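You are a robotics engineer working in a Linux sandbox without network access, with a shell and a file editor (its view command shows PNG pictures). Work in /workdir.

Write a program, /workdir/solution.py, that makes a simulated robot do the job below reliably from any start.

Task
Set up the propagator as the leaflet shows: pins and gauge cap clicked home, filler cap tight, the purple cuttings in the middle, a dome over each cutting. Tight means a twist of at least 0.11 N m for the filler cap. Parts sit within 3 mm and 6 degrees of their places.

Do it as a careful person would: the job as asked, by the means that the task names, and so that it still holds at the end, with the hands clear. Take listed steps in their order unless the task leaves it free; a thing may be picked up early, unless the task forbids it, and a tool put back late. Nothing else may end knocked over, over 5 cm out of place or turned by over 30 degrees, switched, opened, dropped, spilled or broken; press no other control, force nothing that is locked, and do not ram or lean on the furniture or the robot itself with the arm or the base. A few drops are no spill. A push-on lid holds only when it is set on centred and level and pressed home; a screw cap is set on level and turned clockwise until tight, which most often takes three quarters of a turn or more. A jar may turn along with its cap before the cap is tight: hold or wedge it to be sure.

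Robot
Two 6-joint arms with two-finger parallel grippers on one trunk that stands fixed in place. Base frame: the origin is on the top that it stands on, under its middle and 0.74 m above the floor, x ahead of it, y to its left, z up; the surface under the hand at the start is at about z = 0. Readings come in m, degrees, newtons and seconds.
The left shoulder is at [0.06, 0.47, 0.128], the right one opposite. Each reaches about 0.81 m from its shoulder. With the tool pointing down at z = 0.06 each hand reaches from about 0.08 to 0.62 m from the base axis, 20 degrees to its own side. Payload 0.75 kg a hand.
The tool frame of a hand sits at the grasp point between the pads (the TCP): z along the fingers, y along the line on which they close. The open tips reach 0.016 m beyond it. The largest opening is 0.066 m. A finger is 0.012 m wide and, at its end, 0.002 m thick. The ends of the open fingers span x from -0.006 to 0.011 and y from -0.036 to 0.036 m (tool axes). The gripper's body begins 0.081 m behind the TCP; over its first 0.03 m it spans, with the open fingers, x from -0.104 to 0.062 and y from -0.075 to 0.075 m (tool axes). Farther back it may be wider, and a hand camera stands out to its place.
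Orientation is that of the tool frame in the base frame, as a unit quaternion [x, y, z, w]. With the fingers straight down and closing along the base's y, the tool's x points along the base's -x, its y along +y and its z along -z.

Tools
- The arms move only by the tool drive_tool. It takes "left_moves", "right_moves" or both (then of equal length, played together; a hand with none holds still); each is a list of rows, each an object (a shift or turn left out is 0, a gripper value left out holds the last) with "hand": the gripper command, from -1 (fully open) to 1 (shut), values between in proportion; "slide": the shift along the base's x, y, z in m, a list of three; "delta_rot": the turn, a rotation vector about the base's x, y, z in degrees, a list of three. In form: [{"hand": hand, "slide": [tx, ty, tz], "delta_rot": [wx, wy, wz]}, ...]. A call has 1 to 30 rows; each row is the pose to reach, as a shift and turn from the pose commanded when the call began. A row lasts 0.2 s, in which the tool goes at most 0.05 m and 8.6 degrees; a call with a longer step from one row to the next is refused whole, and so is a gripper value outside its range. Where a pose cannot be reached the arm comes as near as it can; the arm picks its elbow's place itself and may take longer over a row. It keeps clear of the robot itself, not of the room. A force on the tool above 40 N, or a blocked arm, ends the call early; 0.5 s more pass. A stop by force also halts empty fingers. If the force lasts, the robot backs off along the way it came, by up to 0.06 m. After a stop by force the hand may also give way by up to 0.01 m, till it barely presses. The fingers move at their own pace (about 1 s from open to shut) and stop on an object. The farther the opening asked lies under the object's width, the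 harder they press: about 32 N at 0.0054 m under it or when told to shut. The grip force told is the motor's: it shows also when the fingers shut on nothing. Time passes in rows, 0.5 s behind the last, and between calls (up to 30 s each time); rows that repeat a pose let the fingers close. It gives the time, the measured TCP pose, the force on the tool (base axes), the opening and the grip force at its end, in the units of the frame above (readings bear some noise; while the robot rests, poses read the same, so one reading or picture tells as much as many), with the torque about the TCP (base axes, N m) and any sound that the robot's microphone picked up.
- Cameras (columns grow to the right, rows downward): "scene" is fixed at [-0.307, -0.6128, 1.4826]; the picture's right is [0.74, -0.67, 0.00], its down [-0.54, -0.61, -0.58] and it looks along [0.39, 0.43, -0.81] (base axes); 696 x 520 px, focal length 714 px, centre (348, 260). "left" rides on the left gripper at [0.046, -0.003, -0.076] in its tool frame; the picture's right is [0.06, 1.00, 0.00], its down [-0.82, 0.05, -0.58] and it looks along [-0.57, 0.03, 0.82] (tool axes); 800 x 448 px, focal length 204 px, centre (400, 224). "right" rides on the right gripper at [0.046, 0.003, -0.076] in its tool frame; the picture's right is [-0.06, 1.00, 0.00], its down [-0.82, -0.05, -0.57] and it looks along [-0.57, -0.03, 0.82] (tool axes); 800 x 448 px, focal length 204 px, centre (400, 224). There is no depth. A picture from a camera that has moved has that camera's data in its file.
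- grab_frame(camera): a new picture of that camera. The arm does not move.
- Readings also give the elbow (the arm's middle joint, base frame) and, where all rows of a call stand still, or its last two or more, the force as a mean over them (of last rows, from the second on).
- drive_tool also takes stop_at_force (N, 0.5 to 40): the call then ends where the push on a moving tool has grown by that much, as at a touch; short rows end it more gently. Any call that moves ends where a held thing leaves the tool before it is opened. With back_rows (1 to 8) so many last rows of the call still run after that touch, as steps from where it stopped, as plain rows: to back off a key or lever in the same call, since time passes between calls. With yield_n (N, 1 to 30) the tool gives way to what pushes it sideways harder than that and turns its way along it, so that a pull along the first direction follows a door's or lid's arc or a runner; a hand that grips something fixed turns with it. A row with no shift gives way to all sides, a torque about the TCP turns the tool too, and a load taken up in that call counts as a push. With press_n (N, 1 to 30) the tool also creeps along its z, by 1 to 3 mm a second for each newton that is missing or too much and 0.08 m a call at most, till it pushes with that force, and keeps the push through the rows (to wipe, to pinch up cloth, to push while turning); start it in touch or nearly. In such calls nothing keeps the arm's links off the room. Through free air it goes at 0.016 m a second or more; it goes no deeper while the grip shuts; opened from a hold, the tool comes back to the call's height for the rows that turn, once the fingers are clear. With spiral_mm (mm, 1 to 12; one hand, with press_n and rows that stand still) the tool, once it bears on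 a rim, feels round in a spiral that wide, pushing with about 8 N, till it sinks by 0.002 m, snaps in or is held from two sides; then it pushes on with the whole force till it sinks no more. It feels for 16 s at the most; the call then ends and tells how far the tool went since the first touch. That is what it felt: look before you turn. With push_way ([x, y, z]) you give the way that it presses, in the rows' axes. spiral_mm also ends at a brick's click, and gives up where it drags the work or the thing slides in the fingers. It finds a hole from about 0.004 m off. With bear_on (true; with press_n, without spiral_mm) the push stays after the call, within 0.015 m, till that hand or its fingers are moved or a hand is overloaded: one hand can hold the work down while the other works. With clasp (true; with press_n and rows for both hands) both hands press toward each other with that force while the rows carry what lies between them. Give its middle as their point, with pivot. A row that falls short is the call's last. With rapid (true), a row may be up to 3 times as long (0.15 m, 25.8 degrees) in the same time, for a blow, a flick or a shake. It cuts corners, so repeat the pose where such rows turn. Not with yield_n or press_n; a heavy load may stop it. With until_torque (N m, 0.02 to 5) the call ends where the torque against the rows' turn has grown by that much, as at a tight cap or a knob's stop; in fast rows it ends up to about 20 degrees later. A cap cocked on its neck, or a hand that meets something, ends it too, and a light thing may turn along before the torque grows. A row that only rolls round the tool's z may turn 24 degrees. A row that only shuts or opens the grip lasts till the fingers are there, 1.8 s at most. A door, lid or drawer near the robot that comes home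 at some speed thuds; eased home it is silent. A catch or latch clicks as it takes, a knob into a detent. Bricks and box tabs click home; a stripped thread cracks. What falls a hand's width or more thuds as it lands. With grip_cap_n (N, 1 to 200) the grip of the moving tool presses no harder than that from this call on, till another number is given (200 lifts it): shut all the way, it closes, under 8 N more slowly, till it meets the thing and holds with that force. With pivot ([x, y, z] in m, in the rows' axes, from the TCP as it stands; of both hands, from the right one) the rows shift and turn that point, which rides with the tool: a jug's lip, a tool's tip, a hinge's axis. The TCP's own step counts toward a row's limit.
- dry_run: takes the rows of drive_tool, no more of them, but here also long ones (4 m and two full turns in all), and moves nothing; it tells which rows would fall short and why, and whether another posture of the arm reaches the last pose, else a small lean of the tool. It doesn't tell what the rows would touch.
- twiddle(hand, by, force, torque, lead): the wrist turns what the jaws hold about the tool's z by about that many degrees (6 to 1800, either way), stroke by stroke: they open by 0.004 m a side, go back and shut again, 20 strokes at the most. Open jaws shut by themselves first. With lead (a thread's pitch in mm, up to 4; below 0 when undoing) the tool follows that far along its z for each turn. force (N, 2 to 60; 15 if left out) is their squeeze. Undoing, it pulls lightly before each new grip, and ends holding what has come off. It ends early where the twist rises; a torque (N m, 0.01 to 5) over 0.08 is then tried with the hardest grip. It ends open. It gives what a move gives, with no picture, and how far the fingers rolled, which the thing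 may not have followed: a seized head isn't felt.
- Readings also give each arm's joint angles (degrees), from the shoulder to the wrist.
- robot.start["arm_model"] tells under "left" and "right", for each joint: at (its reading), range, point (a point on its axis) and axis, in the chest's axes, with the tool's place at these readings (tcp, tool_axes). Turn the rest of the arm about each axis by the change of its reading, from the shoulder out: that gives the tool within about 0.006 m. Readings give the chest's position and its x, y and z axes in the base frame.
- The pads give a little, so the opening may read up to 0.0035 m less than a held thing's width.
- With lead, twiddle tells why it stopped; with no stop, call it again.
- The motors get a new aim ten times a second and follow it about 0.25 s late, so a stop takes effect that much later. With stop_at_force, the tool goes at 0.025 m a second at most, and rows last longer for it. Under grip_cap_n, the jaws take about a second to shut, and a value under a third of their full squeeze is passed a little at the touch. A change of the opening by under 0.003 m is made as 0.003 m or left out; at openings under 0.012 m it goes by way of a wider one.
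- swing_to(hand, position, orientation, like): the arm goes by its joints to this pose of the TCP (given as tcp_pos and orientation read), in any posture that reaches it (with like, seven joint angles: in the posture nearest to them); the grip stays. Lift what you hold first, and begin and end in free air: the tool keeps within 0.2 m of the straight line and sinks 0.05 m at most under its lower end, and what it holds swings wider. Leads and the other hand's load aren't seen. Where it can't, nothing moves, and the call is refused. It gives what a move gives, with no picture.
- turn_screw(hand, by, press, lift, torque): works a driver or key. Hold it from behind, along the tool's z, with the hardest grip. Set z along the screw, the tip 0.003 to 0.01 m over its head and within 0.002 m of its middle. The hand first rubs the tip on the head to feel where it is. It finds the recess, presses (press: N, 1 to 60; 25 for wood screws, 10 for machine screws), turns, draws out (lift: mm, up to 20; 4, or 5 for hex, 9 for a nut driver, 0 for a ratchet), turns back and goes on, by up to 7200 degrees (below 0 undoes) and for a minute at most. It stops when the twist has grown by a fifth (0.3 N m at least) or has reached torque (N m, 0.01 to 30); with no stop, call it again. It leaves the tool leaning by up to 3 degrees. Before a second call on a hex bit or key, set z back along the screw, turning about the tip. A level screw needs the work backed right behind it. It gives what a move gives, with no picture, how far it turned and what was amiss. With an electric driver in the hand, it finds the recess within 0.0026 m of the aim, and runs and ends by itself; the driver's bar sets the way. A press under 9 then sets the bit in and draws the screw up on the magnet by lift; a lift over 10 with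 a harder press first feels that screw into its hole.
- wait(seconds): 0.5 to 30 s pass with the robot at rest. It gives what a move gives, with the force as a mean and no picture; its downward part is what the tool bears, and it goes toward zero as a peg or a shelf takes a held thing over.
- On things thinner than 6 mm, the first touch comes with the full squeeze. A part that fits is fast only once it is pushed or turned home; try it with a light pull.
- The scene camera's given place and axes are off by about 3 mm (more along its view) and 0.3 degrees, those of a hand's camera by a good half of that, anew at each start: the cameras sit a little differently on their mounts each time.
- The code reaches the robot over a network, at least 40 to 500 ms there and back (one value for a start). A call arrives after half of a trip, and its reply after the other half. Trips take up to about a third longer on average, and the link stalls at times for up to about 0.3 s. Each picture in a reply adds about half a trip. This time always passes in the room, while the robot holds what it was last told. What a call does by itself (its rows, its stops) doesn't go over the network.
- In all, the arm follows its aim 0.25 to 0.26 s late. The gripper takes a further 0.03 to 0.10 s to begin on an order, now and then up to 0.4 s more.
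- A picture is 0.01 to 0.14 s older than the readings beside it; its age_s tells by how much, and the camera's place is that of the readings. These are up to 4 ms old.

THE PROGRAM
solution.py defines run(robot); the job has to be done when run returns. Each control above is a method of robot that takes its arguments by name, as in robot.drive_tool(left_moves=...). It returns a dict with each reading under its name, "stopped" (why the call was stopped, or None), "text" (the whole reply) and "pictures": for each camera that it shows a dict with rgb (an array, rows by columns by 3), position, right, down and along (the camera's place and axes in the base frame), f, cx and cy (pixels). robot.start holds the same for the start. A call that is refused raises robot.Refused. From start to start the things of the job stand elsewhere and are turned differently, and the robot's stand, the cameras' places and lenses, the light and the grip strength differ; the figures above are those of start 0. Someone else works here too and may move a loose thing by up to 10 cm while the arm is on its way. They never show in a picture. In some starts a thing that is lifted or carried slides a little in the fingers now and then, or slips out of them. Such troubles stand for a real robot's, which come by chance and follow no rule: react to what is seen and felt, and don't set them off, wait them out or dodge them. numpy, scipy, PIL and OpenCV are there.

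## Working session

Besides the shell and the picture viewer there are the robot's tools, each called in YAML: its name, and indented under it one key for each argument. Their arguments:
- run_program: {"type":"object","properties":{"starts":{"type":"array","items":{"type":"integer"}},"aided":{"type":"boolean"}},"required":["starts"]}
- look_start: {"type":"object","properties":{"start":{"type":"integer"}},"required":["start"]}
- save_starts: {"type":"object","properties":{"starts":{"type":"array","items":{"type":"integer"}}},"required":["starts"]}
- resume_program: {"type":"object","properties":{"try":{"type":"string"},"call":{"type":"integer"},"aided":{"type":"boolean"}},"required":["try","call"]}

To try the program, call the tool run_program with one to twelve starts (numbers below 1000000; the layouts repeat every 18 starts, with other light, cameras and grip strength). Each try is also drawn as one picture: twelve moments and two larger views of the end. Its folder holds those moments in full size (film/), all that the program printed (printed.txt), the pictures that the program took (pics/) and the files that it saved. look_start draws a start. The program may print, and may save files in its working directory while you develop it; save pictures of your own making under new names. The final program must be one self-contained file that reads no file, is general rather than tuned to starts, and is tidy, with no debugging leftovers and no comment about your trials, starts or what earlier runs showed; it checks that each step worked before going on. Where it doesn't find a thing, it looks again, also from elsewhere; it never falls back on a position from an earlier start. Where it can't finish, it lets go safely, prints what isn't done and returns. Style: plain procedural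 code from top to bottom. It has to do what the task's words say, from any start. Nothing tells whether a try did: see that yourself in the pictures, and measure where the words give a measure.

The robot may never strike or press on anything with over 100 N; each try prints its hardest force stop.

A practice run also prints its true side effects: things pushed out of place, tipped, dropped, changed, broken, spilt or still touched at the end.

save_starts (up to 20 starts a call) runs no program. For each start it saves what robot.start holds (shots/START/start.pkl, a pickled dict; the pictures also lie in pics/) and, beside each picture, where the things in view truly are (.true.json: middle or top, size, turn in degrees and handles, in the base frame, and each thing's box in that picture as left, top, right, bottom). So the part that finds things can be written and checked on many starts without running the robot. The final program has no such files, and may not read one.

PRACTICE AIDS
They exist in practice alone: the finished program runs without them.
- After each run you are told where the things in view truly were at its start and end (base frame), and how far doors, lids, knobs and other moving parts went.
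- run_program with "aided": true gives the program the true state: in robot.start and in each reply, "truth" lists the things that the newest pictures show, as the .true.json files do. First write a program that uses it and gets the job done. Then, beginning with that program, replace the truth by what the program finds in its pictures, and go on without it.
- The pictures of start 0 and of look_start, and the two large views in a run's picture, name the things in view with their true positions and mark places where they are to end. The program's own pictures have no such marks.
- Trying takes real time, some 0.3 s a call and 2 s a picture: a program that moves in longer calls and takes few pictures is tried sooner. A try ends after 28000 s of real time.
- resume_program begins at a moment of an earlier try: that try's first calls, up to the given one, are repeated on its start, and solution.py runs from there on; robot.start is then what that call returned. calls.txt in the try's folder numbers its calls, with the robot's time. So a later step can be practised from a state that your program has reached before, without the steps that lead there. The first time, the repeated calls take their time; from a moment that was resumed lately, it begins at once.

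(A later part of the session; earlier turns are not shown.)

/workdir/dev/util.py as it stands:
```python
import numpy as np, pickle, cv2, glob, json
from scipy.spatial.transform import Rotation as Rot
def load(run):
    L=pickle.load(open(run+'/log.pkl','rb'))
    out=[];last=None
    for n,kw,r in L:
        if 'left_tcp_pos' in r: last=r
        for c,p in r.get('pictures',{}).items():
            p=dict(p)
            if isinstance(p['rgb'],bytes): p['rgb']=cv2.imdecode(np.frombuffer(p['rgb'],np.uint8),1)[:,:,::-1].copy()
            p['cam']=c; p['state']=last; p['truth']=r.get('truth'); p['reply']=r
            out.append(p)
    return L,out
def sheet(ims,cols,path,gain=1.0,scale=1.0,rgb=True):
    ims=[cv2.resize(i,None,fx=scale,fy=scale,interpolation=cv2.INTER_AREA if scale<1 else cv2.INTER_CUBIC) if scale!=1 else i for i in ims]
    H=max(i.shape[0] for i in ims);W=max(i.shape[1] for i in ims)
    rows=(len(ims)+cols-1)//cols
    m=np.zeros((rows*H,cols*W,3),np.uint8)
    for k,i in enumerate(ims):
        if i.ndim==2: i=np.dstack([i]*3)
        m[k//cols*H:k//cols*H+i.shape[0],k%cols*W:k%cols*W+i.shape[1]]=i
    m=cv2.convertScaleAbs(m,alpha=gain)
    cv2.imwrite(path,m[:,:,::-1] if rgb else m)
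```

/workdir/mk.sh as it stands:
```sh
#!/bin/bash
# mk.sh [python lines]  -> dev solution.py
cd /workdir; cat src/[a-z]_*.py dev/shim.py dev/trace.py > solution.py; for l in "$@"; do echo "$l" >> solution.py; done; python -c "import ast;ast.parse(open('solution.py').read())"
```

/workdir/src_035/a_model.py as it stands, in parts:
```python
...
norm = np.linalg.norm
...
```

resume_program:
  try: "032_start39"
  call: 823

```text
start 39: the program ran to its end; ended at 1530 s after 266 calls; force stops 0; side effects: none; picture: runs/040_start39/film.png
truly, at the start (base frame, m): propagator trough middle [0.329, 0.196, 0.03], turned -87.0 degrees; propagator deck middle [0.207, 0.195, 0.013], turned -92.0 degrees; wick pot middle [0.431, 0.107, 0.02], turned -37.0 degrees; green cutting middle [0.321, 0.443, 0.055], turned 87.0 degrees; plant dome middle [0.418, 0.329, 0.046], turned -70.0 degrees; wick pot middle [0.164, -0.04, 0.02], turned -133.0 degrees; purple cutting middle [0.183, 0.446, 0.05], turned 136.0 degrees; plant dome middle [0.447, 0.213, 0.046], turned -177.0 degrees; wick pot middle [0.457, -0.203, 0.02], turned 40.0 degrees; purple cutting middle [0.387, 0.44, 0.055], turned -113.0 degrees; plant dome middle [0.527, -0.117, 0.046], turned -99.0 degrees; wick pot middle [0.332, -0.051, 0.02], turned -32.0 degrees; green cutting middle [0.453, 0.437, 0.055], turned -33.0 degrees; plant dome middle [0.476, -0.018, 0.046], turned -96.0 degrees; gauge tube middle [0.379, -0.202, 0.036], turned 8.0 degrees; gauge float middle [0.403, -0.132, 0.048], turned 90.0 degrees
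truly, at the end (base frame, m): propagator trough middle [0.329, 0.196, 0.03], turned -87.0 degrees; propagator deck middle [0.329, 0.196, 0.065], turned -87.0 degrees; wick pot middle [0.324, 0.283, 0.062], turned -64.0 degrees; green cutting middle [0.324, 0.283, 0.096], turned 74.0 degrees; plant dome middle [0.418, 0.329, 0.046], turned -70.0 degrees; wick pot middle [0.33, 0.166, 0.062], turned -99.0 degrees; purple cutting middle [0.33, 0.167, 0.096], turned 94.0 degrees; plant dome middle [0.447, 0.213, 0.046], turned -177.0 degrees; wick pot middle [0.333, 0.108, 0.062], turned 56.0 degrees; purple cutting middle [0.328, 0.224, 0.096], turned 175.0 degrees; plant dome middle [0.527, -0.117, 0.046], turned -99.0 degrees; wick pot middle [0.327, 0.224, 0.062], turned -14.0 degrees; green cutting middle [0.453, 0.437, 0.055], turned -33.0 degrees; plant dome middle [0.476, -0.018, 0.046], turned -96.0 degrees; gauge tube middle [0.334, 0.062, 0.052], turned 98.0 degrees; gauge float middle [0.334, 0.063, 0.063], turned 140.0 degrees
ALL DONE
```

```bash
cd /workdir; grep -v "dry_run\]\|^CHECK\|^cpu" runs/040_start39/out.txt | cut -c1-170; grep -c "dry_run\]" runs/040_start39/out.txt
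```

```text
== INSTALL ('cutting', 29, -8.2, 'purple')
PLAN 1051 v0 cutting@[182 446  51] left take yaw0 tilt14 put yaw-42 tilt14 
  v0 see cutting [] UNSEEN [0. 0. 0.] [0. 0. 0.]
  shut 24.8 6.0
  v3 leaves True 0.97 [ 0 -2] [1.43 0.   4.46] 3.0
  lined 1076 v4 [-1.11  0.15 39.69]
  lower [0. 0. 3.] off [-0.42  0.11  4.51]
  MISFIT 1086 v6 cutting [0.18 0.01 0.01] [0.93 0.  ]
212
```

```bash
cd /workdir; cp -r src src_040; ./mk.sh
```

```text
(no output)
```

run_program:
  starts: [72,73,75,76,78,79,82,84,87,74,77,80]

```text
start 72: the simulator could not run this start; take another

start 73: the simulator could not run this start; take another

start 75: the simulator could not run this start; take another

start 76: the simulator could not run this start; take another

start 78: the simulator could not run this start; take another

start 79: the simulator could not run this start; take another

start 82: the simulator could not run this start; take another

start 84: the simulator could not run this start; take another

start 87: the simulator could not run this start; take another

start 74: the program ran to its end; ended at 1584 s after 987 calls; force stops 0; side effects: none; picture: runs/041_start74/film.png
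truly, at the start (base frame, m): propagator trough middle [0.295, 0.138, 0.03], turned -89.0 degrees; propagator deck middle [0.193, 0.123, 0.013], turned -88.0 degrees; wick pot middle [0.081, 0.196, 0.02], turned -66.0 degrees; green cutting middle [0.249, 0.382, 0.055], turned 90.0 degrees; plant dome middle [0.4, 0.253, 0.046], turned 109.0 degrees; wick pot middle [0.38, -0.1, 0.02], turned 103.0 degrees; purple cutting middle [0.233, 0.495, 0.05], turned 146.0 degrees; plant dome middle [0.377, 0.181, 0.046], turned 90.0 degrees; wick pot middle [0.487, -0.242, 0.02], turned 117.0 degrees; purple cutting middle [0.315, 0.383, 0.055], turned -110.0 degrees; plant dome middle [0.443, 0.167, 0.046], turned -8.0 degrees; wick pot middle [0.416, 0.001, 0.02], turned -47.0 degrees; green cutting middle [0.451, 0.437, 0.05], turned -125.0 degrees; plant dome middle [0.397, 0.076, 0.046], turned -3.0 degrees; gauge tube middle [0.369, -0.268, 0.036], turned -88.0 degrees; gauge float middle [0.353, -0.182, 0.048], turned 90.0 degrees
truly, at the end (base frame, m): propagator trough middle [0.295, 0.138, 0.03], turned -89.0 degrees; propagator deck middle [0.295, 0.138, 0.065], turned -89.0 degrees; wick pot middle [0.293, 0.226, 0.062], turned -34.0 degrees; green cutting middle [0.293, 0.226, 0.096], turned 62.0 degrees; plant dome middle [0.295, 0.169, 0.117], turned 81.0 degrees; wick pot middle [0.296, 0.11, 0.062], turned 77.0 degrees; purple cutting middle [0.296, 0.109, 0.096], turned 59.0 degrees; plant dome middle [0.293, 0.226, 0.117], turned 92.0 degrees; wick pot middle [0.297, 0.051, 0.062], turned 179.0 degrees; purple cutting middle [0.295, 0.167, 0.096], turned -168.0 degrees; plant dome middle [0.298, 0.051, 0.117], turned -16.0 degrees; wick pot middle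 [0.294, 0.168, 0.062], turned 151.0 degrees; green cutting middle [0.297, 0.051, 0.096], turned 152.0 degrees; plant dome middle [0.296, 0.109, 0.117], turned -16.0 degrees; gauge tube middle [0.298, 0.005, 0.052], turned -70.0 degrees; gauge float middle [0.299, 0.006, 0.063], turned 167.0 degrees
ALL DONE

start 77: the simulator could not run this start; take another

start 80: the simulator could not run this start; take another
```

```bash
cd /workdir; for d in runs/041*/; do echo "#### $(basename $d) $(grep -c '^== INSTALL' $d/out.txt) sites $(grep -o 'MISSING.*' $d/out.txt | head -1) blocked $(grep -c BLOCKED $d/out.txt) snaps $(grep -c 'heard: snap' $d/out.txt)"; grep "^!!\|REFUSED\|Error\|drive_tool\]\|swing_to\]\|LEG" $d/out.txt | grep -v "heard: snap$" | cut -c1-120 | head -6; done
```

```text
#### 041_start72  sites  blocked  snaps 
#### 041_start73  sites  blocked  snaps 
#### 041_start74 19 sites MISSING [] blocked 1 snaps 3
!! 387 v66 the filler cap is tight: 0.32 N m after 560 degrees
#### 041_start75  sites  blocked  snaps 
#### 041_start76  sites  blocked  snaps 
#### 041_start77  sites  blocked  snaps 
#### 041_start78  sites  blocked  snaps 
#### 041_start79  sites  blocked  snaps 
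#### 041_start80  sites  blocked  snaps 
#### 041_start82  sites  blocked  snaps 
#### 041_start84  sites  blocked  snaps 
#### 041_start87  sites  blocked  snaps grep: runs/041_start72//out.txt: No such file or directory
grep: runs/041_start72//out.txt: No such file or directory
grep: runs/041_start72//out.txt: No such file or directory
grep: runs/041_start72//out.txt: No such file or directory
grep: runs/041_start72//out.txt: No such file or directory
grep: runs/041_start73//out.txt: No such file or directory
grep: runs/041_start73//out.txt: No such file or directory
grep: runs/041_start73//out.txt: No such file or directory
grep: runs/041_start73//out.txt: No such file or directory
grep: runs/041_start73//out.txt: No such file or directory
grep: runs/041_start75//out.txt: No such file or directory
grep: runs/041_start75//out.txt: No such file or directory
grep: runs/041_start75//out.txt: No such file or directory
grep: runs/041_start75//out.txt: No such file or directory
grep: runs/041_start75//out.txt: No such file or directory
grep: runs/041_start76//out.txt: No such file or directory
grep: runs/041_start76//out.txt: No such file or directory
grep: runs/041_start76//out.txt: No such file or directory
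grep: runs/041_start76//out.txt: No such file or directory
grep: runs/041_start76//out.txt: No such file or directory
grep: runs/041_start77//out.txt: No such file or directory
grep: runs/041_start77//out.txt: No such file or directory
grep: runs/041_start77//out.txt: No such file or directory
grep: runs/041_start77//out.txt: No such file or directory
grep: runs/041_start77//out.txt: No such file or directory
grep: runs/041_start78//out.txt: No such file or directory
grep: runs/041_start78//out.txt: No such file or directory
grep: runs/041_start78//out.txt: No such file or directory
grep: runs/041_start78//out.txt: No such file or directory
grep: runs/041_start78//out.txt: No such file or directory
grep: runs/041_start79//out.txt: No such file or directory
grep: runs/041_start79//out.txt: No such file or directory
grep: runs/041_start79//out.txt: No such file or directory
grep: runs/041_start79//out.txt: No such file or directory
grep: runs/041_start79//out.txt: No such file or directory
grep: runs/041_start80//out.txt: No such file or directory
grep: runs/041_start80//out.txt: No such file or directory
grep: runs/041_start80//out.txt: No such file or directory
grep: runs/041_start80//out.txt: No such file or directory
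grep: runs/041_start80//out.txt: No such file or directory
grep: runs/041_start82//out.txt: No such file or directory
grep: runs/041_start82//out.txt: No such file or directory
grep: runs/041_start82//out.txt: No such file or directory
grep: runs/041_start82//out.txt: No such file or directory
grep: runs/041_start82//out.txt: No such file or directory
grep: runs/041_start84//out.txt: No such file or directory
grep: runs/041_start84//out.txt: No such file or directory
grep: runs/041_start84//out.txt: No such file or directory
grep: runs/041_start84//out.txt: No such file or directory
grep: runs/041_start84//out.txt: No such file or directory
grep: runs/041_start87//out.txt: No such file or directory
grep: runs/041_start87//out.txt: No such file or directory
grep: runs/041_start87//out.txt: No such file or directory
grep: runs/041_start87//out.txt: No such file or directory
grep: runs/041_start87//out.txt: No such file or directory
```

```bash
cd /workdir; df -h /workdir /tmp | cat; free -m; du -sh runs; for d in runs/041*/; do echo "$d $(ls $d | tr '\n' ' ') pics=$(ls $d/pics 2>/dev/null | wc -l) $(tail -1 $d/calls.txt 2>/dev/null)"; done; ls -la --time-style=full-iso runs/041_start72 runs/041_start74 | cut -c24-
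```

```text
Filesystem      Size  Used Avail Use% Mounted on
/dev/vda        252G   14G   68G  17% /
/dev/vda        252G   14G   68G  17% /
               total        used        free      shared  buff/cache   available
Mem:            3984         341        3677          13         179        3643
Swap:              0           0           0
12G	runs
runs/041_start72/ pics printed.txt solution.py  pics=220 
runs/041_start73/ pics printed.txt solution.py  pics=230 
runs/041_start74/ calls.txt dev.pkl film film.png out.txt pics printed.txt solution.py  pics=376 987 1584.3 s drive_tool
runs/041_start75/ pics printed.txt solution.py  pics=218 
runs/041_start76/ pics printed.txt solution.py  pics=222 
runs/041_start77/ pics printed.txt solution.py  pics=222 
runs/041_start78/ pics printed.txt solution.py  pics=244 
runs/041_start79/ pics printed.txt solution.py  pics=254 
runs/041_start80/ pics printed.txt solution.py  pics=200 
runs/041_start82/ pics printed.txt solution.py  pics=242 
runs/041_start84/ pics printed.txt solution.py  pics=260 
runs/041_start87/ pics printed.txt solution.py  pics=222 


ent   4096 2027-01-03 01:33:39.983972256 +0000 .
ent   4096 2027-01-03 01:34:20.423973962 +0000 ..
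ent  36864 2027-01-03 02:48:17.364161105 +0000 .link
ent  12288 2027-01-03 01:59:13.700469224 +0000 pics
ent      0 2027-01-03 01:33:39.904695178 +0000 printed.txt
ent 103968 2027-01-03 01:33:39.450321533 +0000 solution.py



ent      4096 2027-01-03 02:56:19.668181448 +0000 .
ent      4096 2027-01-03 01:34:20.423973962 +0000 ..
ent     21613 1970-01-01 00:00:00.000000000 +0000 calls.txt
ent 112017824 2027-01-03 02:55:55.108180412 +0000 dev.pkl
ent      4096 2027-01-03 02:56:19.352181434 +0000 film
ent   1381187 1970-01-01 00:00:00.000000000 +0000 film.png
ent      8973 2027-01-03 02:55:55.113161902 +0000 out.txt
ent     16384 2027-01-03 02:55:50.858249689 +0000 pics
ent         9 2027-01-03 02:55:54.404180382 +0000 printed.txt
ent    103968 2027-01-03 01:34:00.505977014 +0000 solution.py
```

```bash
cd /workdir; dmesg 2>&1 | grep -i "oom\|killed\|memory" | tail -5 | cut -c1-200; for d in runs/041*/; do ls -l --time-style=+%H:%M:%S $d/pics | awk '{print $6}' | sort | tail -1; done | tr '\n' ' '; echo; ps aux --sort=-rss | head -4 | cut -c1-160; cat dev/t26.py; cat dev/E.py
```

```text
00:00:00 00:00:00 00:00:00 00:00:00 00:00:00 00:00:00 00:00:00 00:00:00 00:00:00 00:00:00 00:00:00 00:00:00 
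USER       PID %CPU %MEM    VSZ   RSS TTY      STAT START   TIME COMMAND
root         1  0.3  0.3  67188 14404 ?        S<Ll Jan01   6:51 /process_api --firecracker-init --addr 0.0.0.0:2024 --max-ws-buffer-size 32768 --block-local-co
agent    14856  0.0  0.1   7112  4220 ?        R    03:02   0:00 ps aux --sort=-rss
from E import *
from t5 import roomimg
# offline survey on dev runs: t26.py RUN_startS ...
def truth(s):
    seen={}
    for x in sorted(glob.glob(f'/workdir/shots/{s%18}/pics/*.true.json')):
        d=json.load(open(x))
        for t in (d if isinstance(d,list) else d.get('things',d.get('truth',[]))): seen[(t['name'],tuple(t['centre']))]=t
    return list(seen.values())
def check(T):
    o=[]
    for p in world['parts']:
        c=[t for t in T if KIND.get(t['name'],t['name'])==p['kind'] or p['kind'] in t['name'] and p['kind'] in('pin','filler cap','gauge cap')];m=middle(p);F=part_pose(p)
        t=min(c,key=lambda t:norm(t['centre']-m)) if c else None
        if t and norm(m-t['centre'])<.02:
            e=(m-t['centre'])*1e3
            o.append('%s%s q%.2f(%.0f %.0f %.0f)'%(p['kind'],'' if p['purple']==('purple' in t['name']) else ' WRONGCOLOUR',p['quality'],*e)+(' yaw %.1f'%((np.arctan2(F[1,0],F[0,0])/DEG-t['yaw']+180)%360-180) if p['kind'] in('deck','trough') else ''))
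        else: o.append('%s q%.2f AT %s'%(p['kind'],p['quality'],np.round(m*1e3).astype(int)))
    print('; '.join(sorted(o)),'MISSING',missing_kinds())
if __name__=='__main__':
  for run in sys.argv[1:]:
    D=loaddev(run);s=int(run.split('start')[1]);reset_world();V=[v[0] for v in D['views'][:28]]
    for v in V: mask_fingers(v)
    t=time.time();understand(V);print(run,round(time.time()-t));check(truth(s))
    for h in HANDS: print(' ',h,arm_values(h,OFFSET)/DEG,arm_values(h,FLEX)/DEG,arm_values(h,MOUNT)*1e3)
    world['cache']={};pickle.dump(dict(world),open('/tmp/u_%s.pkl'%run,'wb'));cv2.imwrite('/tmp/room_%s.png'%run,roomimg()[:,:,::-1])
import sys,os,time
from util import load,sheet,pickle,glob,json
for f in sorted(glob.glob('/workdir/src/[a-z]_*.py')): exec(compile(open(f).read(),f,'exec'))
np.set_printoptions(suppress=True,linewidth=200,precision=2)
def bright(im,v): return (255*np.clip(im/v['white']*.8,0,1)**.8).astype(np.uint8)
def overlay(view,edges,size=400,offs=None,box=None):
    u=edges['pixels']
    if len(u)==0: return np.zeros((size,size,3),np.uint8)
    c=(u.min(0)+u.max(0))/2;r=(u.max(0)-u.min(0)).max()/2+8
    if box is not None: c,r=box
    S=size/2/r;M=np.array([[S,0,size/2-S*c[0]],[0,S,size/2-S*c[1]]])
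    im=bright(cv2.warpAffine(view['rgb'],M,(size,size),flags=cv2.INTER_CUBIC),view)
    for k,(p,n,i) in enumerate(zip(u,edges['normals'],edges['inside'])):
        q=p*S+M[:,2];col=(255,255,0) if i=='' else (0,255,255) if i in('ring','clear') else (255,0,255)
        cv2.circle(im,tuple(np.round(q*16).astype(int)),20,col,-1,cv2.LINE_AA,4)
    return im
KIND={'propagator trough':'trough','propagator deck':'deck','wick pot':'pot','green cutting':'cutting','purple cutting':'cutting','plant dome':'dome','gauge tube':'tube','gauge float':'float'}
def truth_frame(t): return pose([*t['centre'][:2],t['foot_top_z'][0]],turn(UP*t['yaw']*DEG))
def lying(c,yaw,kind): 
    R=turn(UP*yaw*DEG)@turn([0,np.pi/2,0]);return pose(np.array([c[0],c[1],RADIUS[kind]])-R[:,2]*HEIGHT[kind]/2,R)
def views_of(run):
    L,P=load('/workdir/runs/'+run);return L,[make_view(p['cam'],p,p['state']) if p['cam']!='scene' else None for p in P]
def loadw(run):
    w,V,L=pickle.load(open('/tmp/w_%s.pkl'%run,'rb'));world.clear();world.update(w)
    T={}
    for n,kw,r in L:
        for t in r.get('truth') or []: T[(t['name'],tuple(t['centre']))]=t
    return V,L,list(T.values())
def crops(V,point,n=4,size=220,rad=.06,colour=None,part=None):
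    point=np.array(point,float);out=[]
    c=[]
    for v in V:
        C=camera_pose(v);u,d=project(v,C,point[None])
        if d[0]>.02 and sample(v['free'],u)[0]: c.append((norm(point-C[:3,3]),len(c),v,u[0],d[0]))
    for _,_,v,u,d in sorted(c)[:n]:
        r=rad*v['f']/d;S=size/2/r;M=np.array([[S,0,size/2-S*u[0]],[0,S,size/2-S*u[1]]])
        if part is not None: im=overlay(v,part_edges(part,v),size,box=(u,r))
        elif colour: im=np.dstack([(255*np.clip(cv2.warpAffine(likeness(v,colour),M,(size,size)),0,1)).astype(np.uint8)]*3)
        else: im=bright(cv2.warpAffine(v['rgb'],M,(size,size),flags=cv2.INTER_CUBIC),v)
        out.append(im)
    return out+[np.zeros((size,size,3),np.uint8)]*(n-len(out))
def loaddev(run):
    D=pickle.load(open(glob.glob('/workdir/runs/%s*/dev.pkl'%run)[0],'rb'))
    for v,s,n in D['views']: v['rgb']=cv2.imdecode(v['rgb'],1)[:,:,::-1].copy();v['free']=cv2.imdecode(v['free'],0)
    return D
def restore(s):
    world.clear();world.update(pickle.loads(s));world['cache']={}
    if world.get('room') is not None: world['room']=world['room']*1e-3
```

```bash
cd /workdir; rm -rf runs/041_start{72,73,75,76,77,78,79,80,82,84,87}/pics; cat src/[a-z]_*.py > solution.py; python -c "import ast;ast.parse(open('solution.py').read())"; cp solution.py runs/good_042.py
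cat > /tmp/mem.sh <<'E'
for i in $(seq 1 600); do echo "$(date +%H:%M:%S) avail=$(free -m | awk '/Mem/{print $7}') $(ps -eo rss,comm --sort=-rss | grep -i python | head -12 | awk '{printf "%d ", $1/1024}')"; sleep 20; done > /tmp/mem.log
E
setsid nohup bash /tmp/mem.sh >/dev/null 2>&1 &
```

```text
(no output)
```

run_program:
  starts: [90,91,93,94,95,96,97,100,102,105]

```text
start 90: the program ran to its end; ended at 1690 s after 1121 calls; force stops 0; side effects: none; picture: runs/042_start90/film.png
truly, at the start (base frame, m): propagator trough middle [0.347, 0.17, 0.03], turned -81.0 degrees; propagator deck middle [0.232, 0.192, 0.013], turned -93.0 degrees; wick pot middle [0.104, -0.061, 0.02], turned 175.0 degrees; green cutting middle [0.261, 0.43, 0.055], turned 91.0 degrees; plant dome middle [0.473, 0.252, 0.046], turned 100.0 degrees; wick pot middle [0.53, -0.086, 0.02], turned -14.0 degrees; purple cutting middle [0.093, 0.285, 0.05], turned 18.0 degrees; plant dome middle [0.473, 0.324, 0.046], turned 101.0 degrees; wick pot middle [0.389, -0.066, 0.02], turned 69.0 degrees; purple cutting middle [0.327, 0.431, 0.055], turned -109.0 degrees; plant dome middle [0.468, 0.164, 0.046], turned 0.0 degrees; wick pot middle [0.502, -0.012, 0.02], turned 94.0 degrees; green cutting middle [0.491, 0.393, 0.05], turned -45.0 degrees; plant dome middle [0.457, 0.075, 0.046], turned -59.0 degrees; gauge tube middle [0.483, -0.183, 0.036], turned 71.0 degrees; gauge float middle [0.403, -0.132, 0.048], turned 90.0 degrees
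truly, at the end (base frame, m): propagator trough middle [0.348, 0.17, 0.03], turned -81.0 degrees; propagator deck middle [0.348, 0.169, 0.065], turned -81.0 degrees; wick pot middle [0.362, 0.083, 0.062], turned -177.0 degrees; green cutting middle [0.334, 0.256, 0.096], turned 64.0 degrees; plant dome middle [0.333, 0.256, 0.117], turned 94.0 degrees; wick pot middle [0.352, 0.14, 0.062], turned 25.0 degrees; purple cutting middle [0.353, 0.14, 0.096], turned 27.0 degrees; plant dome middle [0.361, 0.083, 0.117], turned 65.0 degrees; wick pot middle [0.343, 0.197, 0.062], turned 127.0 degrees; purple cutting middle [0.344, 0.197, 0.096], turned -162.0 degrees; plant dome middle [0.343, 0.197, 0.117], turned -22.0 degrees; wick pot middle [0.334, 0.255, 0.062], turned -78.0 degrees; green cutting middle [0.362, 0.082, 0.096], turned -156.0 degrees; plant dome middle [0.352, 0.14, 0.117], turned -65.0 degrees; gauge tube middle [0.368, 0.037, 0.052], turned 167.0 degrees; deck pin middle [0.374, 0.006, 0.065], turned -172.0 degrees
the filler cap is tight: 0.44 N m after 550 degrees
the propagator is set up

start 91: the program ran to its end; ended at 1686 s after 1101 calls; force stops 0; side effects: none; picture: runs/042_start91/film.png
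truly, at the start (base frame, m): propagator trough middle [0.338, 0.132, 0.03], turned -93.0 degrees; propagator deck middle [0.245, 0.14, 0.013], turned -91.0 degrees; wick pot middle [0.127, -0.136, 0.02], turned 147.0 degrees; green cutting middle [0.236, 0.37, 0.055], turned 94.0 degrees; plant dome middle [0.473, 0.287, 0.046], turned -129.0 degrees; wick pot middle [0.556, -0.113, 0.02], turned 27.0 degrees; purple cutting middle [0.17, 0.366, 0.055], turned 174.0 degrees; plant dome middle [0.427, 0.206, 0.046], turned 85.0 degrees; wick pot middle [0.26, -0.105, 0.02], turned -178.0 degrees; purple cutting middle [0.302, 0.375, 0.055], turned -106.0 degrees; plant dome middle [0.446, 0.069, 0.046], turned 24.0 degrees; wick pot middle [0.399, -0.141, 0.02], turned 96.0 degrees; green cutting middle [0.448, 0.355, 0.05], turned -76.0 degrees; plant dome middle [0.451, -0.034, 0.046], turned 76.0 degrees; gauge tube middle [0.184, 0.114, 0.036], turned 111.0 degrees; gauge float middle [0.346, -0.211, 0.048], turned 89.0 degrees
truly, at the end (base frame, m): propagator trough middle [0.338, 0.132, 0.03], turned -93.0 degrees; propagator deck middle [0.338, 0.132, 0.065], turned -93.0 degrees; wick pot middle [0.333, 0.045, 0.062], turned -17.0 degrees; green cutting middle [0.334, 0.046, 0.096], turned 30.0 degrees; plant dome middle [0.334, 0.046, 0.117], turned -162.0 degrees; wick pot middle [0.337, 0.103, 0.062], turned 10.0 degrees; purple cutting middle [0.336, 0.104, 0.096], turned -82.0 degrees; plant dome middle [0.343, 0.219, 0.117], turned 82.0 degrees; wick pot middle [0.343, 0.219, 0.062], turned 165.0 degrees; purple cutting middle [0.339, 0.161, 0.096], turned -169.0 degrees; plant dome middle [0.34, 0.162, 0.117], turned 52.0 degrees; wick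 pot middle [0.34, 0.161, 0.062], turned 5.0 degrees; green cutting middle [0.344, 0.219, 0.096], turned -64.0 degrees; plant dome middle [0.338, 0.103, 0.117], turned 73.0 degrees; gauge tube middle [0.33, -0.002, 0.052], turned 123.0 degrees; deck pin middle [0.329, -0.033, 0.065], turned 138.0 degrees
the filler cap is tight: 0.38 N m after 570 degrees
the dome is not where it was; trying again
the propagator is set up

start 93: the program ran to its end; ended at 2104 s after 1307 calls; force stops 1, the hardest at 40 N; side effects: none; picture: runs/042_start93/film.png
truly, at the start (base frame, m): propagator trough middle [0.329, 0.196, 0.03], turned -87.0 degrees; propagator deck middle [0.207, 0.195, 0.013], turned -92.0 degrees; wick pot middle [0.431, 0.107, 0.02], turned -37.0 degrees; green cutting middle [0.321, 0.443, 0.055], turned 87.0 degrees; plant dome middle [0.418, 0.329, 0.046], turned -70.0 degrees; wick pot middle [0.164, -0.04, 0.02], turned -133.0 degrees; purple cutting middle [0.183, 0.446, 0.05], turned 136.0 degrees; plant dome middle [0.447, 0.213, 0.046], turned -177.0 degrees; wick pot middle [0.457, -0.203, 0.02], turned 40.0 degrees; purple cutting middle [0.387, 0.44, 0.055], turned -113.0 degrees; plant dome middle [0.527, -0.117, 0.046], turned -99.0 degrees; wick pot middle [0.332, -0.051, 0.02], turned -32.0 degrees; green cutting middle [0.453, 0.437, 0.055], turned -33.0 degrees; plant dome middle [0.476, -0.018, 0.046], turned -96.0 degrees; gauge tube middle [0.379, -0.202, 0.036], turned 8.0 degrees; gauge float middle [0.403, -0.132, 0.048], turned 90.0 degrees
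truly, at the end (base frame, m): propagator trough middle [0.329, 0.196, 0.03], turned -87.0 degrees; propagator deck middle [0.329, 0.195, 0.065], turned -87.0 degrees; wick pot middle [0.324, 0.282, 0.062], turned -71.0 degrees; green cutting middle [0.323, 0.282, 0.096], turned 78.0 degrees; plant dome middle [0.324, 0.283, 0.117], turned -82.0 degrees; wick pot middle [0.331, 0.167, 0.062], turned -100.0 degrees; purple cutting middle [0.331, 0.166, 0.096], turned 93.0 degrees; plant dome middle [0.327, 0.226, 0.117], turned 170.0 degrees; wick pot middle [0.333, 0.109, 0.062], turned 180.0 degrees; purple cutting middle [0.327, 0.225, 0.096], turned 172.0 degrees; plant dome middle [0.333, 0.11, 0.117], turned -36.0 degrees; wick pot middle [0.327, 0.225, 0.062], turned -14.0 degrees; green cutting middle [0.334, 0.108, 0.096], turned -166.0 degrees; plant dome middle [0.331, 0.167, 0.117], turned -93.0 degrees; gauge tube middle [0.335, 0.062, 0.052], turned 98.0 degrees; gauge float middle [0.335, 0.061, 0.063], turned 143.0 degrees
the left arm did not get through; trying again
the filler cap is tight: 0.28 N m after 540 degrees
the pot is not where it was; trying again
the propagator is set up

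start 94: the program ran to its end; ended at 1940 s after 1263 calls; force stops 0; side effects: none; picture: runs/042_start94/film.png
truly, at the start (base frame, m): propagator trough middle [0.347, 0.113, 0.03], turned -90.0 degrees; propagator deck middle [0.247, 0.132, 0.013], turned -93.0 degrees; wick pot middle [0.157, -0.111, 0.02], turned -46.0 degrees; green cutting middle [0.269, 0.418, 0.055], turned 87.0 degrees; plant dome middle [0.494, 0.287, 0.046], turned 95.0 degrees; wick pot middle [0.258, -0.103, 0.02], turned -73.0 degrees; purple cutting middle [0.203, 0.422, 0.055], turned 167.0 degrees; plant dome middle [0.493, 0.161, 0.046], turned 97.0 degrees; wick pot middle [0.507, -0.239, 0.02], turned 162.0 degrees; purple cutting middle [0.335, 0.415, 0.055], turned -113.0 degrees; plant dome middle [0.484, 0.094, 0.046], turned -5.0 degrees; wick pot middle [0.447, -0.086, 0.02], turned -165.0 degrees; green cutting middle [0.401, 0.412, 0.055], turned -33.0 degrees; plant dome middle [0.427, 0.015, 0.046], turned 102.0 degrees; gauge tube middle [0.512, -0.002, 0.036], turned 83.0 degrees; gauge float middle [0.415, -0.177, 0.048], turned 88.0 degrees
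truly, at the end (base frame, m): propagator trough middle [0.347, 0.113, 0.03], turned -90.0 degrees; propagator deck middle [0.347, 0.113, 0.065], turned -90.0 degrees; wick pot middle [0.347, 0.084, 0.062], turned -30.0 degrees; green cutting middle [0.347, 0.026, 0.096], turned 11.0 degrees; plant dome middle [0.348, 0.026, 0.117], turned 95.0 degrees; wick pot middle [0.347, 0.142, 0.062], turned -104.0 degrees; purple cutting middle [0.346, 0.084, 0.096], turned 108.0 degrees; plant dome middle [0.347, 0.2, 0.117], turned 83.0 degrees; wick pot middle [0.348, 0.025, 0.062], turned -134.0 degrees; purple cutting middle [0.347, 0.141, 0.096], turned -173.0 degrees; plant dome middle [0.347, 0.142, 0.117], turned -5.0 degrees; wick pot middle [0.346, 0.2, 0.062], turned -120.0 degrees; green cutting middle [0.347, 0.2, 0.096], turned -63.0 degrees; plant dome middle [0.347, 0.084, 0.117], turned 117.0 degrees; gauge tube middle [0.348, -0.022, 0.052], turned 124.0 degrees; gauge float middle [0.349, -0.022, 0.063], turned 85.0 degrees
the filler cap is tight: 0.26 N m after 550 degrees
the propagator is set up

start 95: the program ran to its end; ended at 1735 s after 1199 calls; force stops 0; side effects: none; picture: runs/042_start95/film.png
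truly, at the start (base frame, m): propagator trough middle [0.349, 0.14, 0.03], turned -93.0 degrees; propagator deck middle [0.232, 0.157, 0.013], turned 89.0 degrees; wick pot middle [0.336, -0.094, 0.02], turned -57.0 degrees; green cutting middle [0.31, 0.378, 0.055], turned 90.0 degrees; plant dome middle [0.482, 0.232, 0.046], turned 98.0 degrees; wick pot middle [0.481, -0.079, 0.02], turned -87.0 degrees; purple cutting middle [0.244, 0.378, 0.055], turned 170.0 degrees; plant dome middle [0.506, 0.464, 0.046], turned -35.0 degrees; wick pot middle [0.391, -0.261, 0.02], turned 160.0 degrees; purple cutting middle [0.376, 0.378, 0.055], turned -110.0 degrees; plant dome middle [0.471, 0.09, 0.046], turned -53.0 degrees; wick pot middle [0.474, -0.224, 0.02], turned -76.0 degrees; green cutting middle [0.442, 0.378, 0.055], turned -30.0 degrees; plant dome middle [0.464, 0.003, 0.046], turned 88.0 degrees; gauge tube middle [0.068, -0.049, 0.036], turned -168.0 degrees; gauge float middle [0.34, -0.184, 0.048], turned 88.0 degrees
truly, at the end (base frame, m): propagator trough middle [0.348, 0.14, 0.03], turned -93.0 degrees; propagator deck middle [0.348, 0.14, 0.065], turned -93.0 degrees; wick pot middle [0.352, 0.226, 0.062], turned 89.0 degrees; green cutting middle [0.353, 0.226, 0.096], turned 71.0 degrees; plant dome middle [0.353, 0.227, 0.117], turned 94.0 degrees; wick pot middle [0.35, 0.169, 0.062], turned -120.0 degrees; purple cutting middle [0.345, 0.11, 0.096], turned 166.0 degrees; plant dome middle [0.345, 0.052, 0.117], turned -84.0 degrees; wick pot middle [0.345, 0.052, 0.062], turned 36.0 degrees; purple cutting middle [0.349, 0.169, 0.096], turned -174.0 degrees; plant dome middle [0.349, 0.169, 0.117], turned -56.0 degrees; wick pot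 middle [0.346, 0.11, 0.062], turned -94.0 degrees; green cutting middle [0.345, 0.052, 0.096], turned -108.0 degrees; plant dome middle [0.346, 0.11, 0.117], turned 84.0 degrees; gauge tube middle [0.343, 0.006, 0.052], turned -97.0 degrees; gauge float middle [0.343, 0.005, 0.063], turned 143.0 degrees
the pin is not where it was; trying again
the filler cap is tight: 0.34 N m after 560 degrees
the propagator is set up

start 96: the program ran to its end; ended at 1698 s after 1087 calls; force stops 0; side effects: none; picture: runs/042_start96/film.png
truly, at the start (base frame, m): propagator trough middle [0.345, 0.189, 0.03], turned -86.0 degrees; propagator deck middle [0.161, 0.152, 0.013], turned -90.0 degrees; wick pot middle [0.57, -0.125, 0.02], turned -38.0 degrees; green cutting middle [0.359, 0.417, 0.055], turned 93.0 degrees; plant dome middle [0.479, 0.3, 0.046], turned -7.0 degrees; wick pot middle [0.246, 0.01, 0.02], turned 162.0 degrees; purple cutting middle [0.293, 0.414, 0.055], turned 173.0 degrees; plant dome middle [0.459, 0.225, 0.046], turned -140.0 degrees; wick pot middle [0.414, -0.048, 0.02], turned 17.0 degrees; purple cutting middle [0.425, 0.421, 0.055], turned -107.0 degrees; plant dome middle [0.454, 0.146, 0.046], turned 90.0 degrees; wick pot middle [0.486, -0.038, 0.02], turned 175.0 degrees; green cutting middle [0.491, 0.425, 0.055], turned -27.0 degrees; plant dome middle [0.438, 0.053, 0.046], turned 5.0 degrees; gauge tube middle [0.44, -0.218, 0.036], turned 164.0 degrees; gauge float middle [0.381, -0.135, 0.048], turned 97.0 degrees
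truly, at the end (base frame, m): propagator trough middle [0.345, 0.189, 0.03], turned -87.0 degrees; propagator deck middle [0.345, 0.189, 0.065], turned -87.0 degrees; wick pot middle [0.351, 0.101, 0.062], turned -33.0 degrees; green cutting middle [0.34, 0.276, 0.096], turned 71.0 degrees; plant dome middle [0.344, 0.218, 0.117], turned -3.0 degrees; wick pot middle [0.34, 0.275, 0.062], turned 168.0 degrees; purple cutting middle [0.345, 0.217, 0.096], turned 85.0 degrees; plant dome middle [0.34, 0.276, 0.117], turned -137.0 degrees; wick pot middle [0.344, 0.217, 0.062], turned 5.0 degrees; purple cutting middle [0.348, 0.16, 0.096], turned -163.0 degrees; plant dome middle [0.351, 0.101, 0.117], turned 64.0 degrees; wick pot middle [0.347, 0.16, 0.062], turned 118.0 degrees; green cutting middle [0.35, 0.1, 0.096], turned -128.0 degrees; plant dome middle [0.347, 0.161, 0.117], turned 23.0 degrees; gauge tube middle [0.354, 0.055, 0.052], turned -177.0 degrees; gauge float middle [0.354, 0.054, 0.063], turned 86.0 degrees
the filler cap is tight: 0.33 N m after 550 degrees
the dome is not where it was; trying again
the propagator is set up

start 97: the program ran to its end; ended at 1402 s after 997 calls; force stops 0; side effects: none; picture: runs/042_start97/film.png
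truly, at the start (base frame, m): propagator trough middle [0.322, 0.149, 0.03], turned -87.0 degrees; propagator deck middle [0.238, 0.138, 0.013], turned -90.0 degrees; wick pot middle [0.101, -0.07, 0.02], turned -32.0 degrees; green cutting middle [0.31, 0.378, 0.055], turned 90.0 degrees; plant dome middle [0.468, 0.297, 0.046], turned -170.0 degrees; wick pot middle [0.373, -0.11, 0.02], turned 20.0 degrees; purple cutting middle [0.165, 0.256, 0.05], turned 150.0 degrees; plant dome middle [0.411, 0.204, 0.046], turned 133.0 degrees; wick pot middle [0.366, -0.261, 0.02], turned -78.0 degrees; purple cutting middle [0.376, 0.378, 0.055], turned -110.0 degrees; plant dome middle [0.46, 0.095, 0.046], turned -100.0 degrees; wick pot middle [0.527, -0.149, 0.02], turned 51.0 degrees; green cutting middle [0.404, 0.278, 0.05], turned 17.0 degrees; plant dome middle [0.463, -0.006, 0.046], turned 112.0 degrees; gauge tube middle [0.255, -0.092, 0.036], turned 85.0 degrees; gauge float middle [0.403, -0.182, 0.048], turned 90.0 degrees
truly, at the end (base frame, m): propagator trough middle [0.322, 0.149, 0.03], turned -88.0 degrees; propagator deck middle [0.322, 0.149, 0.065], turned -88.0 degrees; wick pot middle [0.321, 0.178, 0.062], turned -134.0 degrees; green cutting middle [0.326, 0.062, 0.096], turned 47.0 degrees; plant dome middle [0.327, 0.061, 0.117], turned 163.0 degrees; wick pot middle [0.318, 0.235, 0.062], turned -172.0 degrees; purple cutting middle [0.321, 0.177, 0.096], turned 138.0 degrees; plant dome middle [0.317, 0.236, 0.117], turned 121.0 degrees; wick pot middle [0.326, 0.061, 0.062], turned 167.0 degrees; purple cutting middle [0.323, 0.119, 0.096], turned -169.0 degrees; plant dome middle [0.321, 0.177, 0.117], turned -98.0 degrees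; wick pot middle [0.323, 0.119, 0.062], turned 54.0 degrees; green cutting middle [0.318, 0.235, 0.096], turned -12.0 degrees; plant dome middle [0.323, 0.12, 0.117], turned 98.0 degrees; gauge tube middle [0.327, 0.015, 0.052], turned 72.0 degrees; gauge float middle [0.327, 0.016, 0.063], turned 75.0 degrees
the filler cap is tight: 0.28 N m after 550 degrees
the propagator is set up

start 100: the program ran to its end; ended at 1984 s after 1246 calls; force stops 0; side effects: none; picture: runs/042_start100/film.png
truly, at the start (base frame, m): propagator trough middle [0.33, 0.196, 0.03], turned -86.0 degrees; propagator deck middle [0.235, 0.192, 0.013], turned -92.0 degrees; wick pot middle [0.14, 0.27, 0.02], turned 93.0 degrees; green cutting middle [0.329, 0.458, 0.055], turned 89.0 degrees; plant dome middle [0.462, 0.383, 0.046], turned 178.0 degrees; wick pot middle [0.565, -0.128, 0.02], turned 95.0 degrees; purple cutting middle [0.263, 0.458, 0.055], turned 169.0 degrees; plant dome middle [0.475, 0.273, 0.046], turned -85.0 degrees; wick pot middle [0.382, -0.04, 0.02], turned -102.0 degrees; purple cutting middle [0.395, 0.457, 0.055], turned -111.0 degrees; plant dome middle [0.487, 0.169, 0.046], turned -74.0 degrees; wick pot middle [0.482, -0.066, 0.02], turned -139.0 degrees; green cutting middle [0.461, 0.456, 0.055], turned -31.0 degrees; plant dome middle [0.467, 0.054, 0.046], turned 112.0 degrees; gauge tube middle [0.423, -0.212, 0.036], turned 144.0 degrees; gauge float middle [0.423, -0.147, 0.048], turned 89.0 degrees
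truly, at the end (base frame, m): propagator trough middle [0.33, 0.196, 0.03], turned -87.0 degrees; propagator deck middle [0.33, 0.197, 0.065], turned -87.0 degrees; wick pot middle [0.325, 0.284, 0.062], turned 111.0 degrees; green cutting middle [0.326, 0.284, 0.096], turned 48.0 degrees; plant dome middle [0.337, 0.109, 0.117], turned 136.0 degrees; wick pot middle [0.336, 0.109, 0.062], turned -172.0 degrees; purple cutting middle [0.332, 0.167, 0.096], turned 99.0 degrees; plant dome middle [0.325, 0.284, 0.117], turned -97.0 degrees; wick pot middle [0.328, 0.226, 0.062], turned -114.0 degrees; purple cutting middle [0.328, 0.226, 0.096], turned 178.0 degrees; plant dome middle [0.328, 0.227, 0.117], turned -161.0 degrees; wick pot middle [0.333, 0.168, 0.062], turned -165.0 degrees; green cutting middle [0.336, 0.11, 0.096], turned -58.0 degrees; plant dome middle [0.333, 0.169, 0.117], turned -79.0 degrees; gauge tube middle [0.337, 0.063, 0.052], turned 161.0 degrees; gauge float middle [0.338, 0.063, 0.063], turned 83.0 degrees
the filler cap is tight: 0.28 N m after 550 degrees
the gauge cap does not sit right; trying again
the propagator is set up

start 102: the program ran to its end; ended at 1831 s after 1118 calls; force stops 0; side effects: none; picture: runs/042_start102/film.png
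truly, at the start (base frame, m): propagator trough middle [0.345, 0.16, 0.03], turned -91.0 degrees; propagator deck middle [0.249, 0.053, 0.013], turned 87.0 degrees; wick pot middle [0.485, -0.253, 0.02], turned 90.0 degrees; green cutting middle [0.31, 0.378, 0.055], turned 90.0 degrees; plant dome middle [0.448, 0.269, 0.046], turned -151.0 degrees; wick pot middle [0.044, -0.121, 0.02], turned -6.0 degrees; purple cutting middle [0.244, 0.378, 0.055], turned 170.0 degrees; plant dome middle [0.444, 0.186, 0.046], turned 175.0 degrees; wick pot middle [0.421, -0.113, 0.02], turned 94.0 degrees; purple cutting middle [0.376, 0.378, 0.055], turned -110.0 degrees; plant dome middle [0.422, 0.095, 0.046], turned 93.0 degrees; wick pot middle [0.561, -0.211, 0.02], turned -62.0 degrees; green cutting middle [0.542, 0.391, 0.05], turned 39.0 degrees; plant dome middle [0.486, 0.006, 0.046], turned 131.0 degrees; gauge tube middle [0.412, -0.03, 0.036], turned -132.0 degrees; gauge float middle [0.418, -0.188, 0.048], turned 87.0 degrees
truly, at the end (base frame, m): propagator trough middle [0.345, 0.16, 0.03], turned -91.0 degrees; propagator deck middle [0.345, 0.16, 0.065], turned -91.0 degrees; wick pot middle [0.344, 0.072, 0.062], turned -91.0 degrees; green cutting middle [0.345, 0.248, 0.096], turned -180.0 degrees; plant dome middle [0.345, 0.247, 0.117], turned -166.0 degrees; wick pot middle [0.345, 0.19, 0.062], turned 37.0 degrees; purple cutting middle [0.344, 0.131, 0.096], turned 125.0 degrees; plant dome middle [0.345, 0.19, 0.117], turned 160.0 degrees; wick pot middle [0.345, 0.247, 0.062], turned 8.0 degrees; purple cutting middle [0.345, 0.19, 0.096], turned 115.0 degrees; plant dome middle [0.344, 0.132, 0.117], turned 92.0 degrees; wick pot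 middle [0.344, 0.132, 0.062], turned 9.0 degrees; green cutting middle [0.345, 0.072, 0.096], turned -50.0 degrees; plant dome middle [0.344, 0.073, 0.117], turned 115.0 degrees; gauge tube middle [0.343, 0.026, 0.052], turned -175.0 degrees; deck pin middle [0.342, -0.006, 0.065], turned -179.0 degrees
the filler cap is tight: 0.32 N m after 550 degrees
the propagator is set up

start 105: the program ran to its end; ended at 1848 s after 1225 calls; force stops 0; side effects: none; picture: runs/042_start105/film.png
truly, at the start (base frame, m): propagator trough middle [0.316, 0.303, 0.03], turned -90.0 degrees; propagator deck middle [0.23, 0.302, 0.013], turned -90.0 degrees; wick pot middle [0.449, 0.225, 0.02], turned 113.0 degrees; green cutting middle [0.313, 0.527, 0.055], turned 88.0 degrees; plant dome middle [0.468, 0.404, 0.046], turned 84.0 degrees; wick pot middle [0.543, -0.104, 0.02], turned -62.0 degrees; purple cutting middle [0.205, 0.607, 0.05], turned -86.0 degrees; plant dome middle [0.432, 0.313, 0.046], turned -62.0 degrees; wick pot middle [0.127, -0.031, 0.02], turned 144.0 degrees; purple cutting middle [0.429, 0.563, 0.05], turned 25.0 degrees; plant dome middle [0.185, 0.055, 0.046], turned 133.0 degrees; wick pot middle [0.47, 0.095, 0.02], turned -9.0 degrees; green cutting middle [0.458, 0.462, 0.05], turned 96.0 degrees; plant dome middle [0.582, 0.051, 0.046], turned 152.0 degrees; gauge tube middle [0.343, -0.081, 0.036], turned -59.0 degrees; gauge float middle [0.414, -0.029, 0.048], turned 90.0 degrees
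truly, at the end (base frame, m): propagator trough middle [0.315, 0.303, 0.03], turned -90.0 degrees; propagator deck middle [0.315, 0.303, 0.065], turned -90.0 degrees; wick pot middle [0.315, 0.391, 0.062], turned 83.0 degrees; green cutting middle [0.315, 0.391, 0.096], turned 12.0 degrees; plant dome middle [0.316, 0.332, 0.117], turned 69.0 degrees; wick pot middle [0.314, 0.216, 0.062], turned -61.0 degrees; purple cutting middle [0.314, 0.274, 0.096], turned 155.0 degrees; plant dome middle [0.314, 0.391, 0.117], turned -62.0 degrees; wick pot middle [0.314, 0.274, 0.062], turned 175.0 degrees; purple cutting middle [0.315, 0.332, 0.096], turned -126.0 degrees; plant dome middle [0.313, 0.274, 0.117], turned 176.0 degrees; wick pot middle [0.315, 0.332, 0.062], turned -9.0 degrees; green cutting middle [0.315, 0.216, 0.096], turned 81.0 degrees; plant dome middle [0.313, 0.216, 0.117], turned -104.0 degrees; gauge tube middle [0.314, 0.169, 0.052], turned 124.0 degrees; gauge float middle [0.313, 0.17, 0.063], turned 135.0 degrees
the filler cap is tight: 0.24 N m after 540 degrees
the tube does not go in; trying again
the propagator is set up
```

```bash
pkill -f /tmp/mem.sh; awk 'NR%25==1' /tmp/mem.log | cut -c1-100; sort -t= -k2 -n /tmp/mem.log | head -2
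```

```text
awk: fatal: cannot open file `/tmp/mem.log' for reading: No such file or directory
sort: cannot read: /tmp/mem.log: No such file or directory
```

```bash
cd /workdir; ls runs/042_start100/pics | tail -4; cat runs/042_start100/pics/$(ls runs/042_start100/pics | grep json | tail -1) | head -c 700; echo; cat > dev/ends.py <<'E'
import sys,glob,json,numpy as np,cv2
T={90:(.348,.169,-81),91:(.338,.132,-93),93:(.329,.195,-87),94:(.347,.113,-90),95:(.348,.14,-93),96:(.345,.189,-87),97:(.322,.149,-88),100:(.33,.197,-87),102:(.345,.16,-91),105:(.315,.303,-90)}
rows=[]
for s,(x,y,a) in T.items():
    fs=sorted(glob.glob(f'/workdir/runs/042_start{s}/pics/*.json'),key=lambda f:int(f.split('/')[-1].split('_')[0]))[-7:];u=np.array([np.cos(np.radians(a)),np.sin(np.radians(a)),0]);row=[]
    for along,z in((-.148,.075),(.148,.09)):
        p=np.array([x,y,z])+u*along;c=[]
        for f in fs:
            j=json.load(open(f));j=j.get('camera',j) if isinstance(j.get('camera'),dict) else j
            d=p-j['position'];D=d@j['along']
            if D<.03: continue
            px=np.array([d@j['right'],d@j['down']])/D*j['f']+[j['cx'],j['cy']]
            if 50<px[0]<750 and 30<px[1]<235: c.append((np.linalg.norm(d),f,px,D,j['f']))
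        if not c: row.append(np.zeros((250,250,3),np.uint8));continue
        _,f,px,D,F=min(c,key=lambda t:t[0]);r=.06*F/D;S=125/r
        im=cv2.warpAffine(cv2.imread(f.replace('.json','.png')),np.array([[S,0,125-S*px[0]],[0,S,125-S*px[1]]]),(250,250),flags=cv2.INTER_CUBIC)
        im=(255*np.clip(im/np.percentile(im,97),0,1)**.75).astype(np.uint8);cv2.putText(im,str(s),(4,18),0,.6,(0,0,255),2);row.append(im)
    rows.append(np.hstack(row))
rows+= [np.zeros_like(rows[0])]*2
cv2.imwrite('/workdir/v/ends.png',np.vstack([np.hstack(rows[i:i+3]) for i in range(0,12,3)]))
E
python dev/ends.py
```

```text
990_left.json
990_left.png
995_left.json
995_left.png
{"position": [0.2926, 0.3039, 0.1774], "right": [0.5951, 0.803, 0.0321], "down": [0.6623, -0.5126, 0.5464], "along": [0.4552, -0.3039, -0.8369], "f": 203.6, "cx": 400.0, "cy": 224.0, "age_s": 0.065}
```

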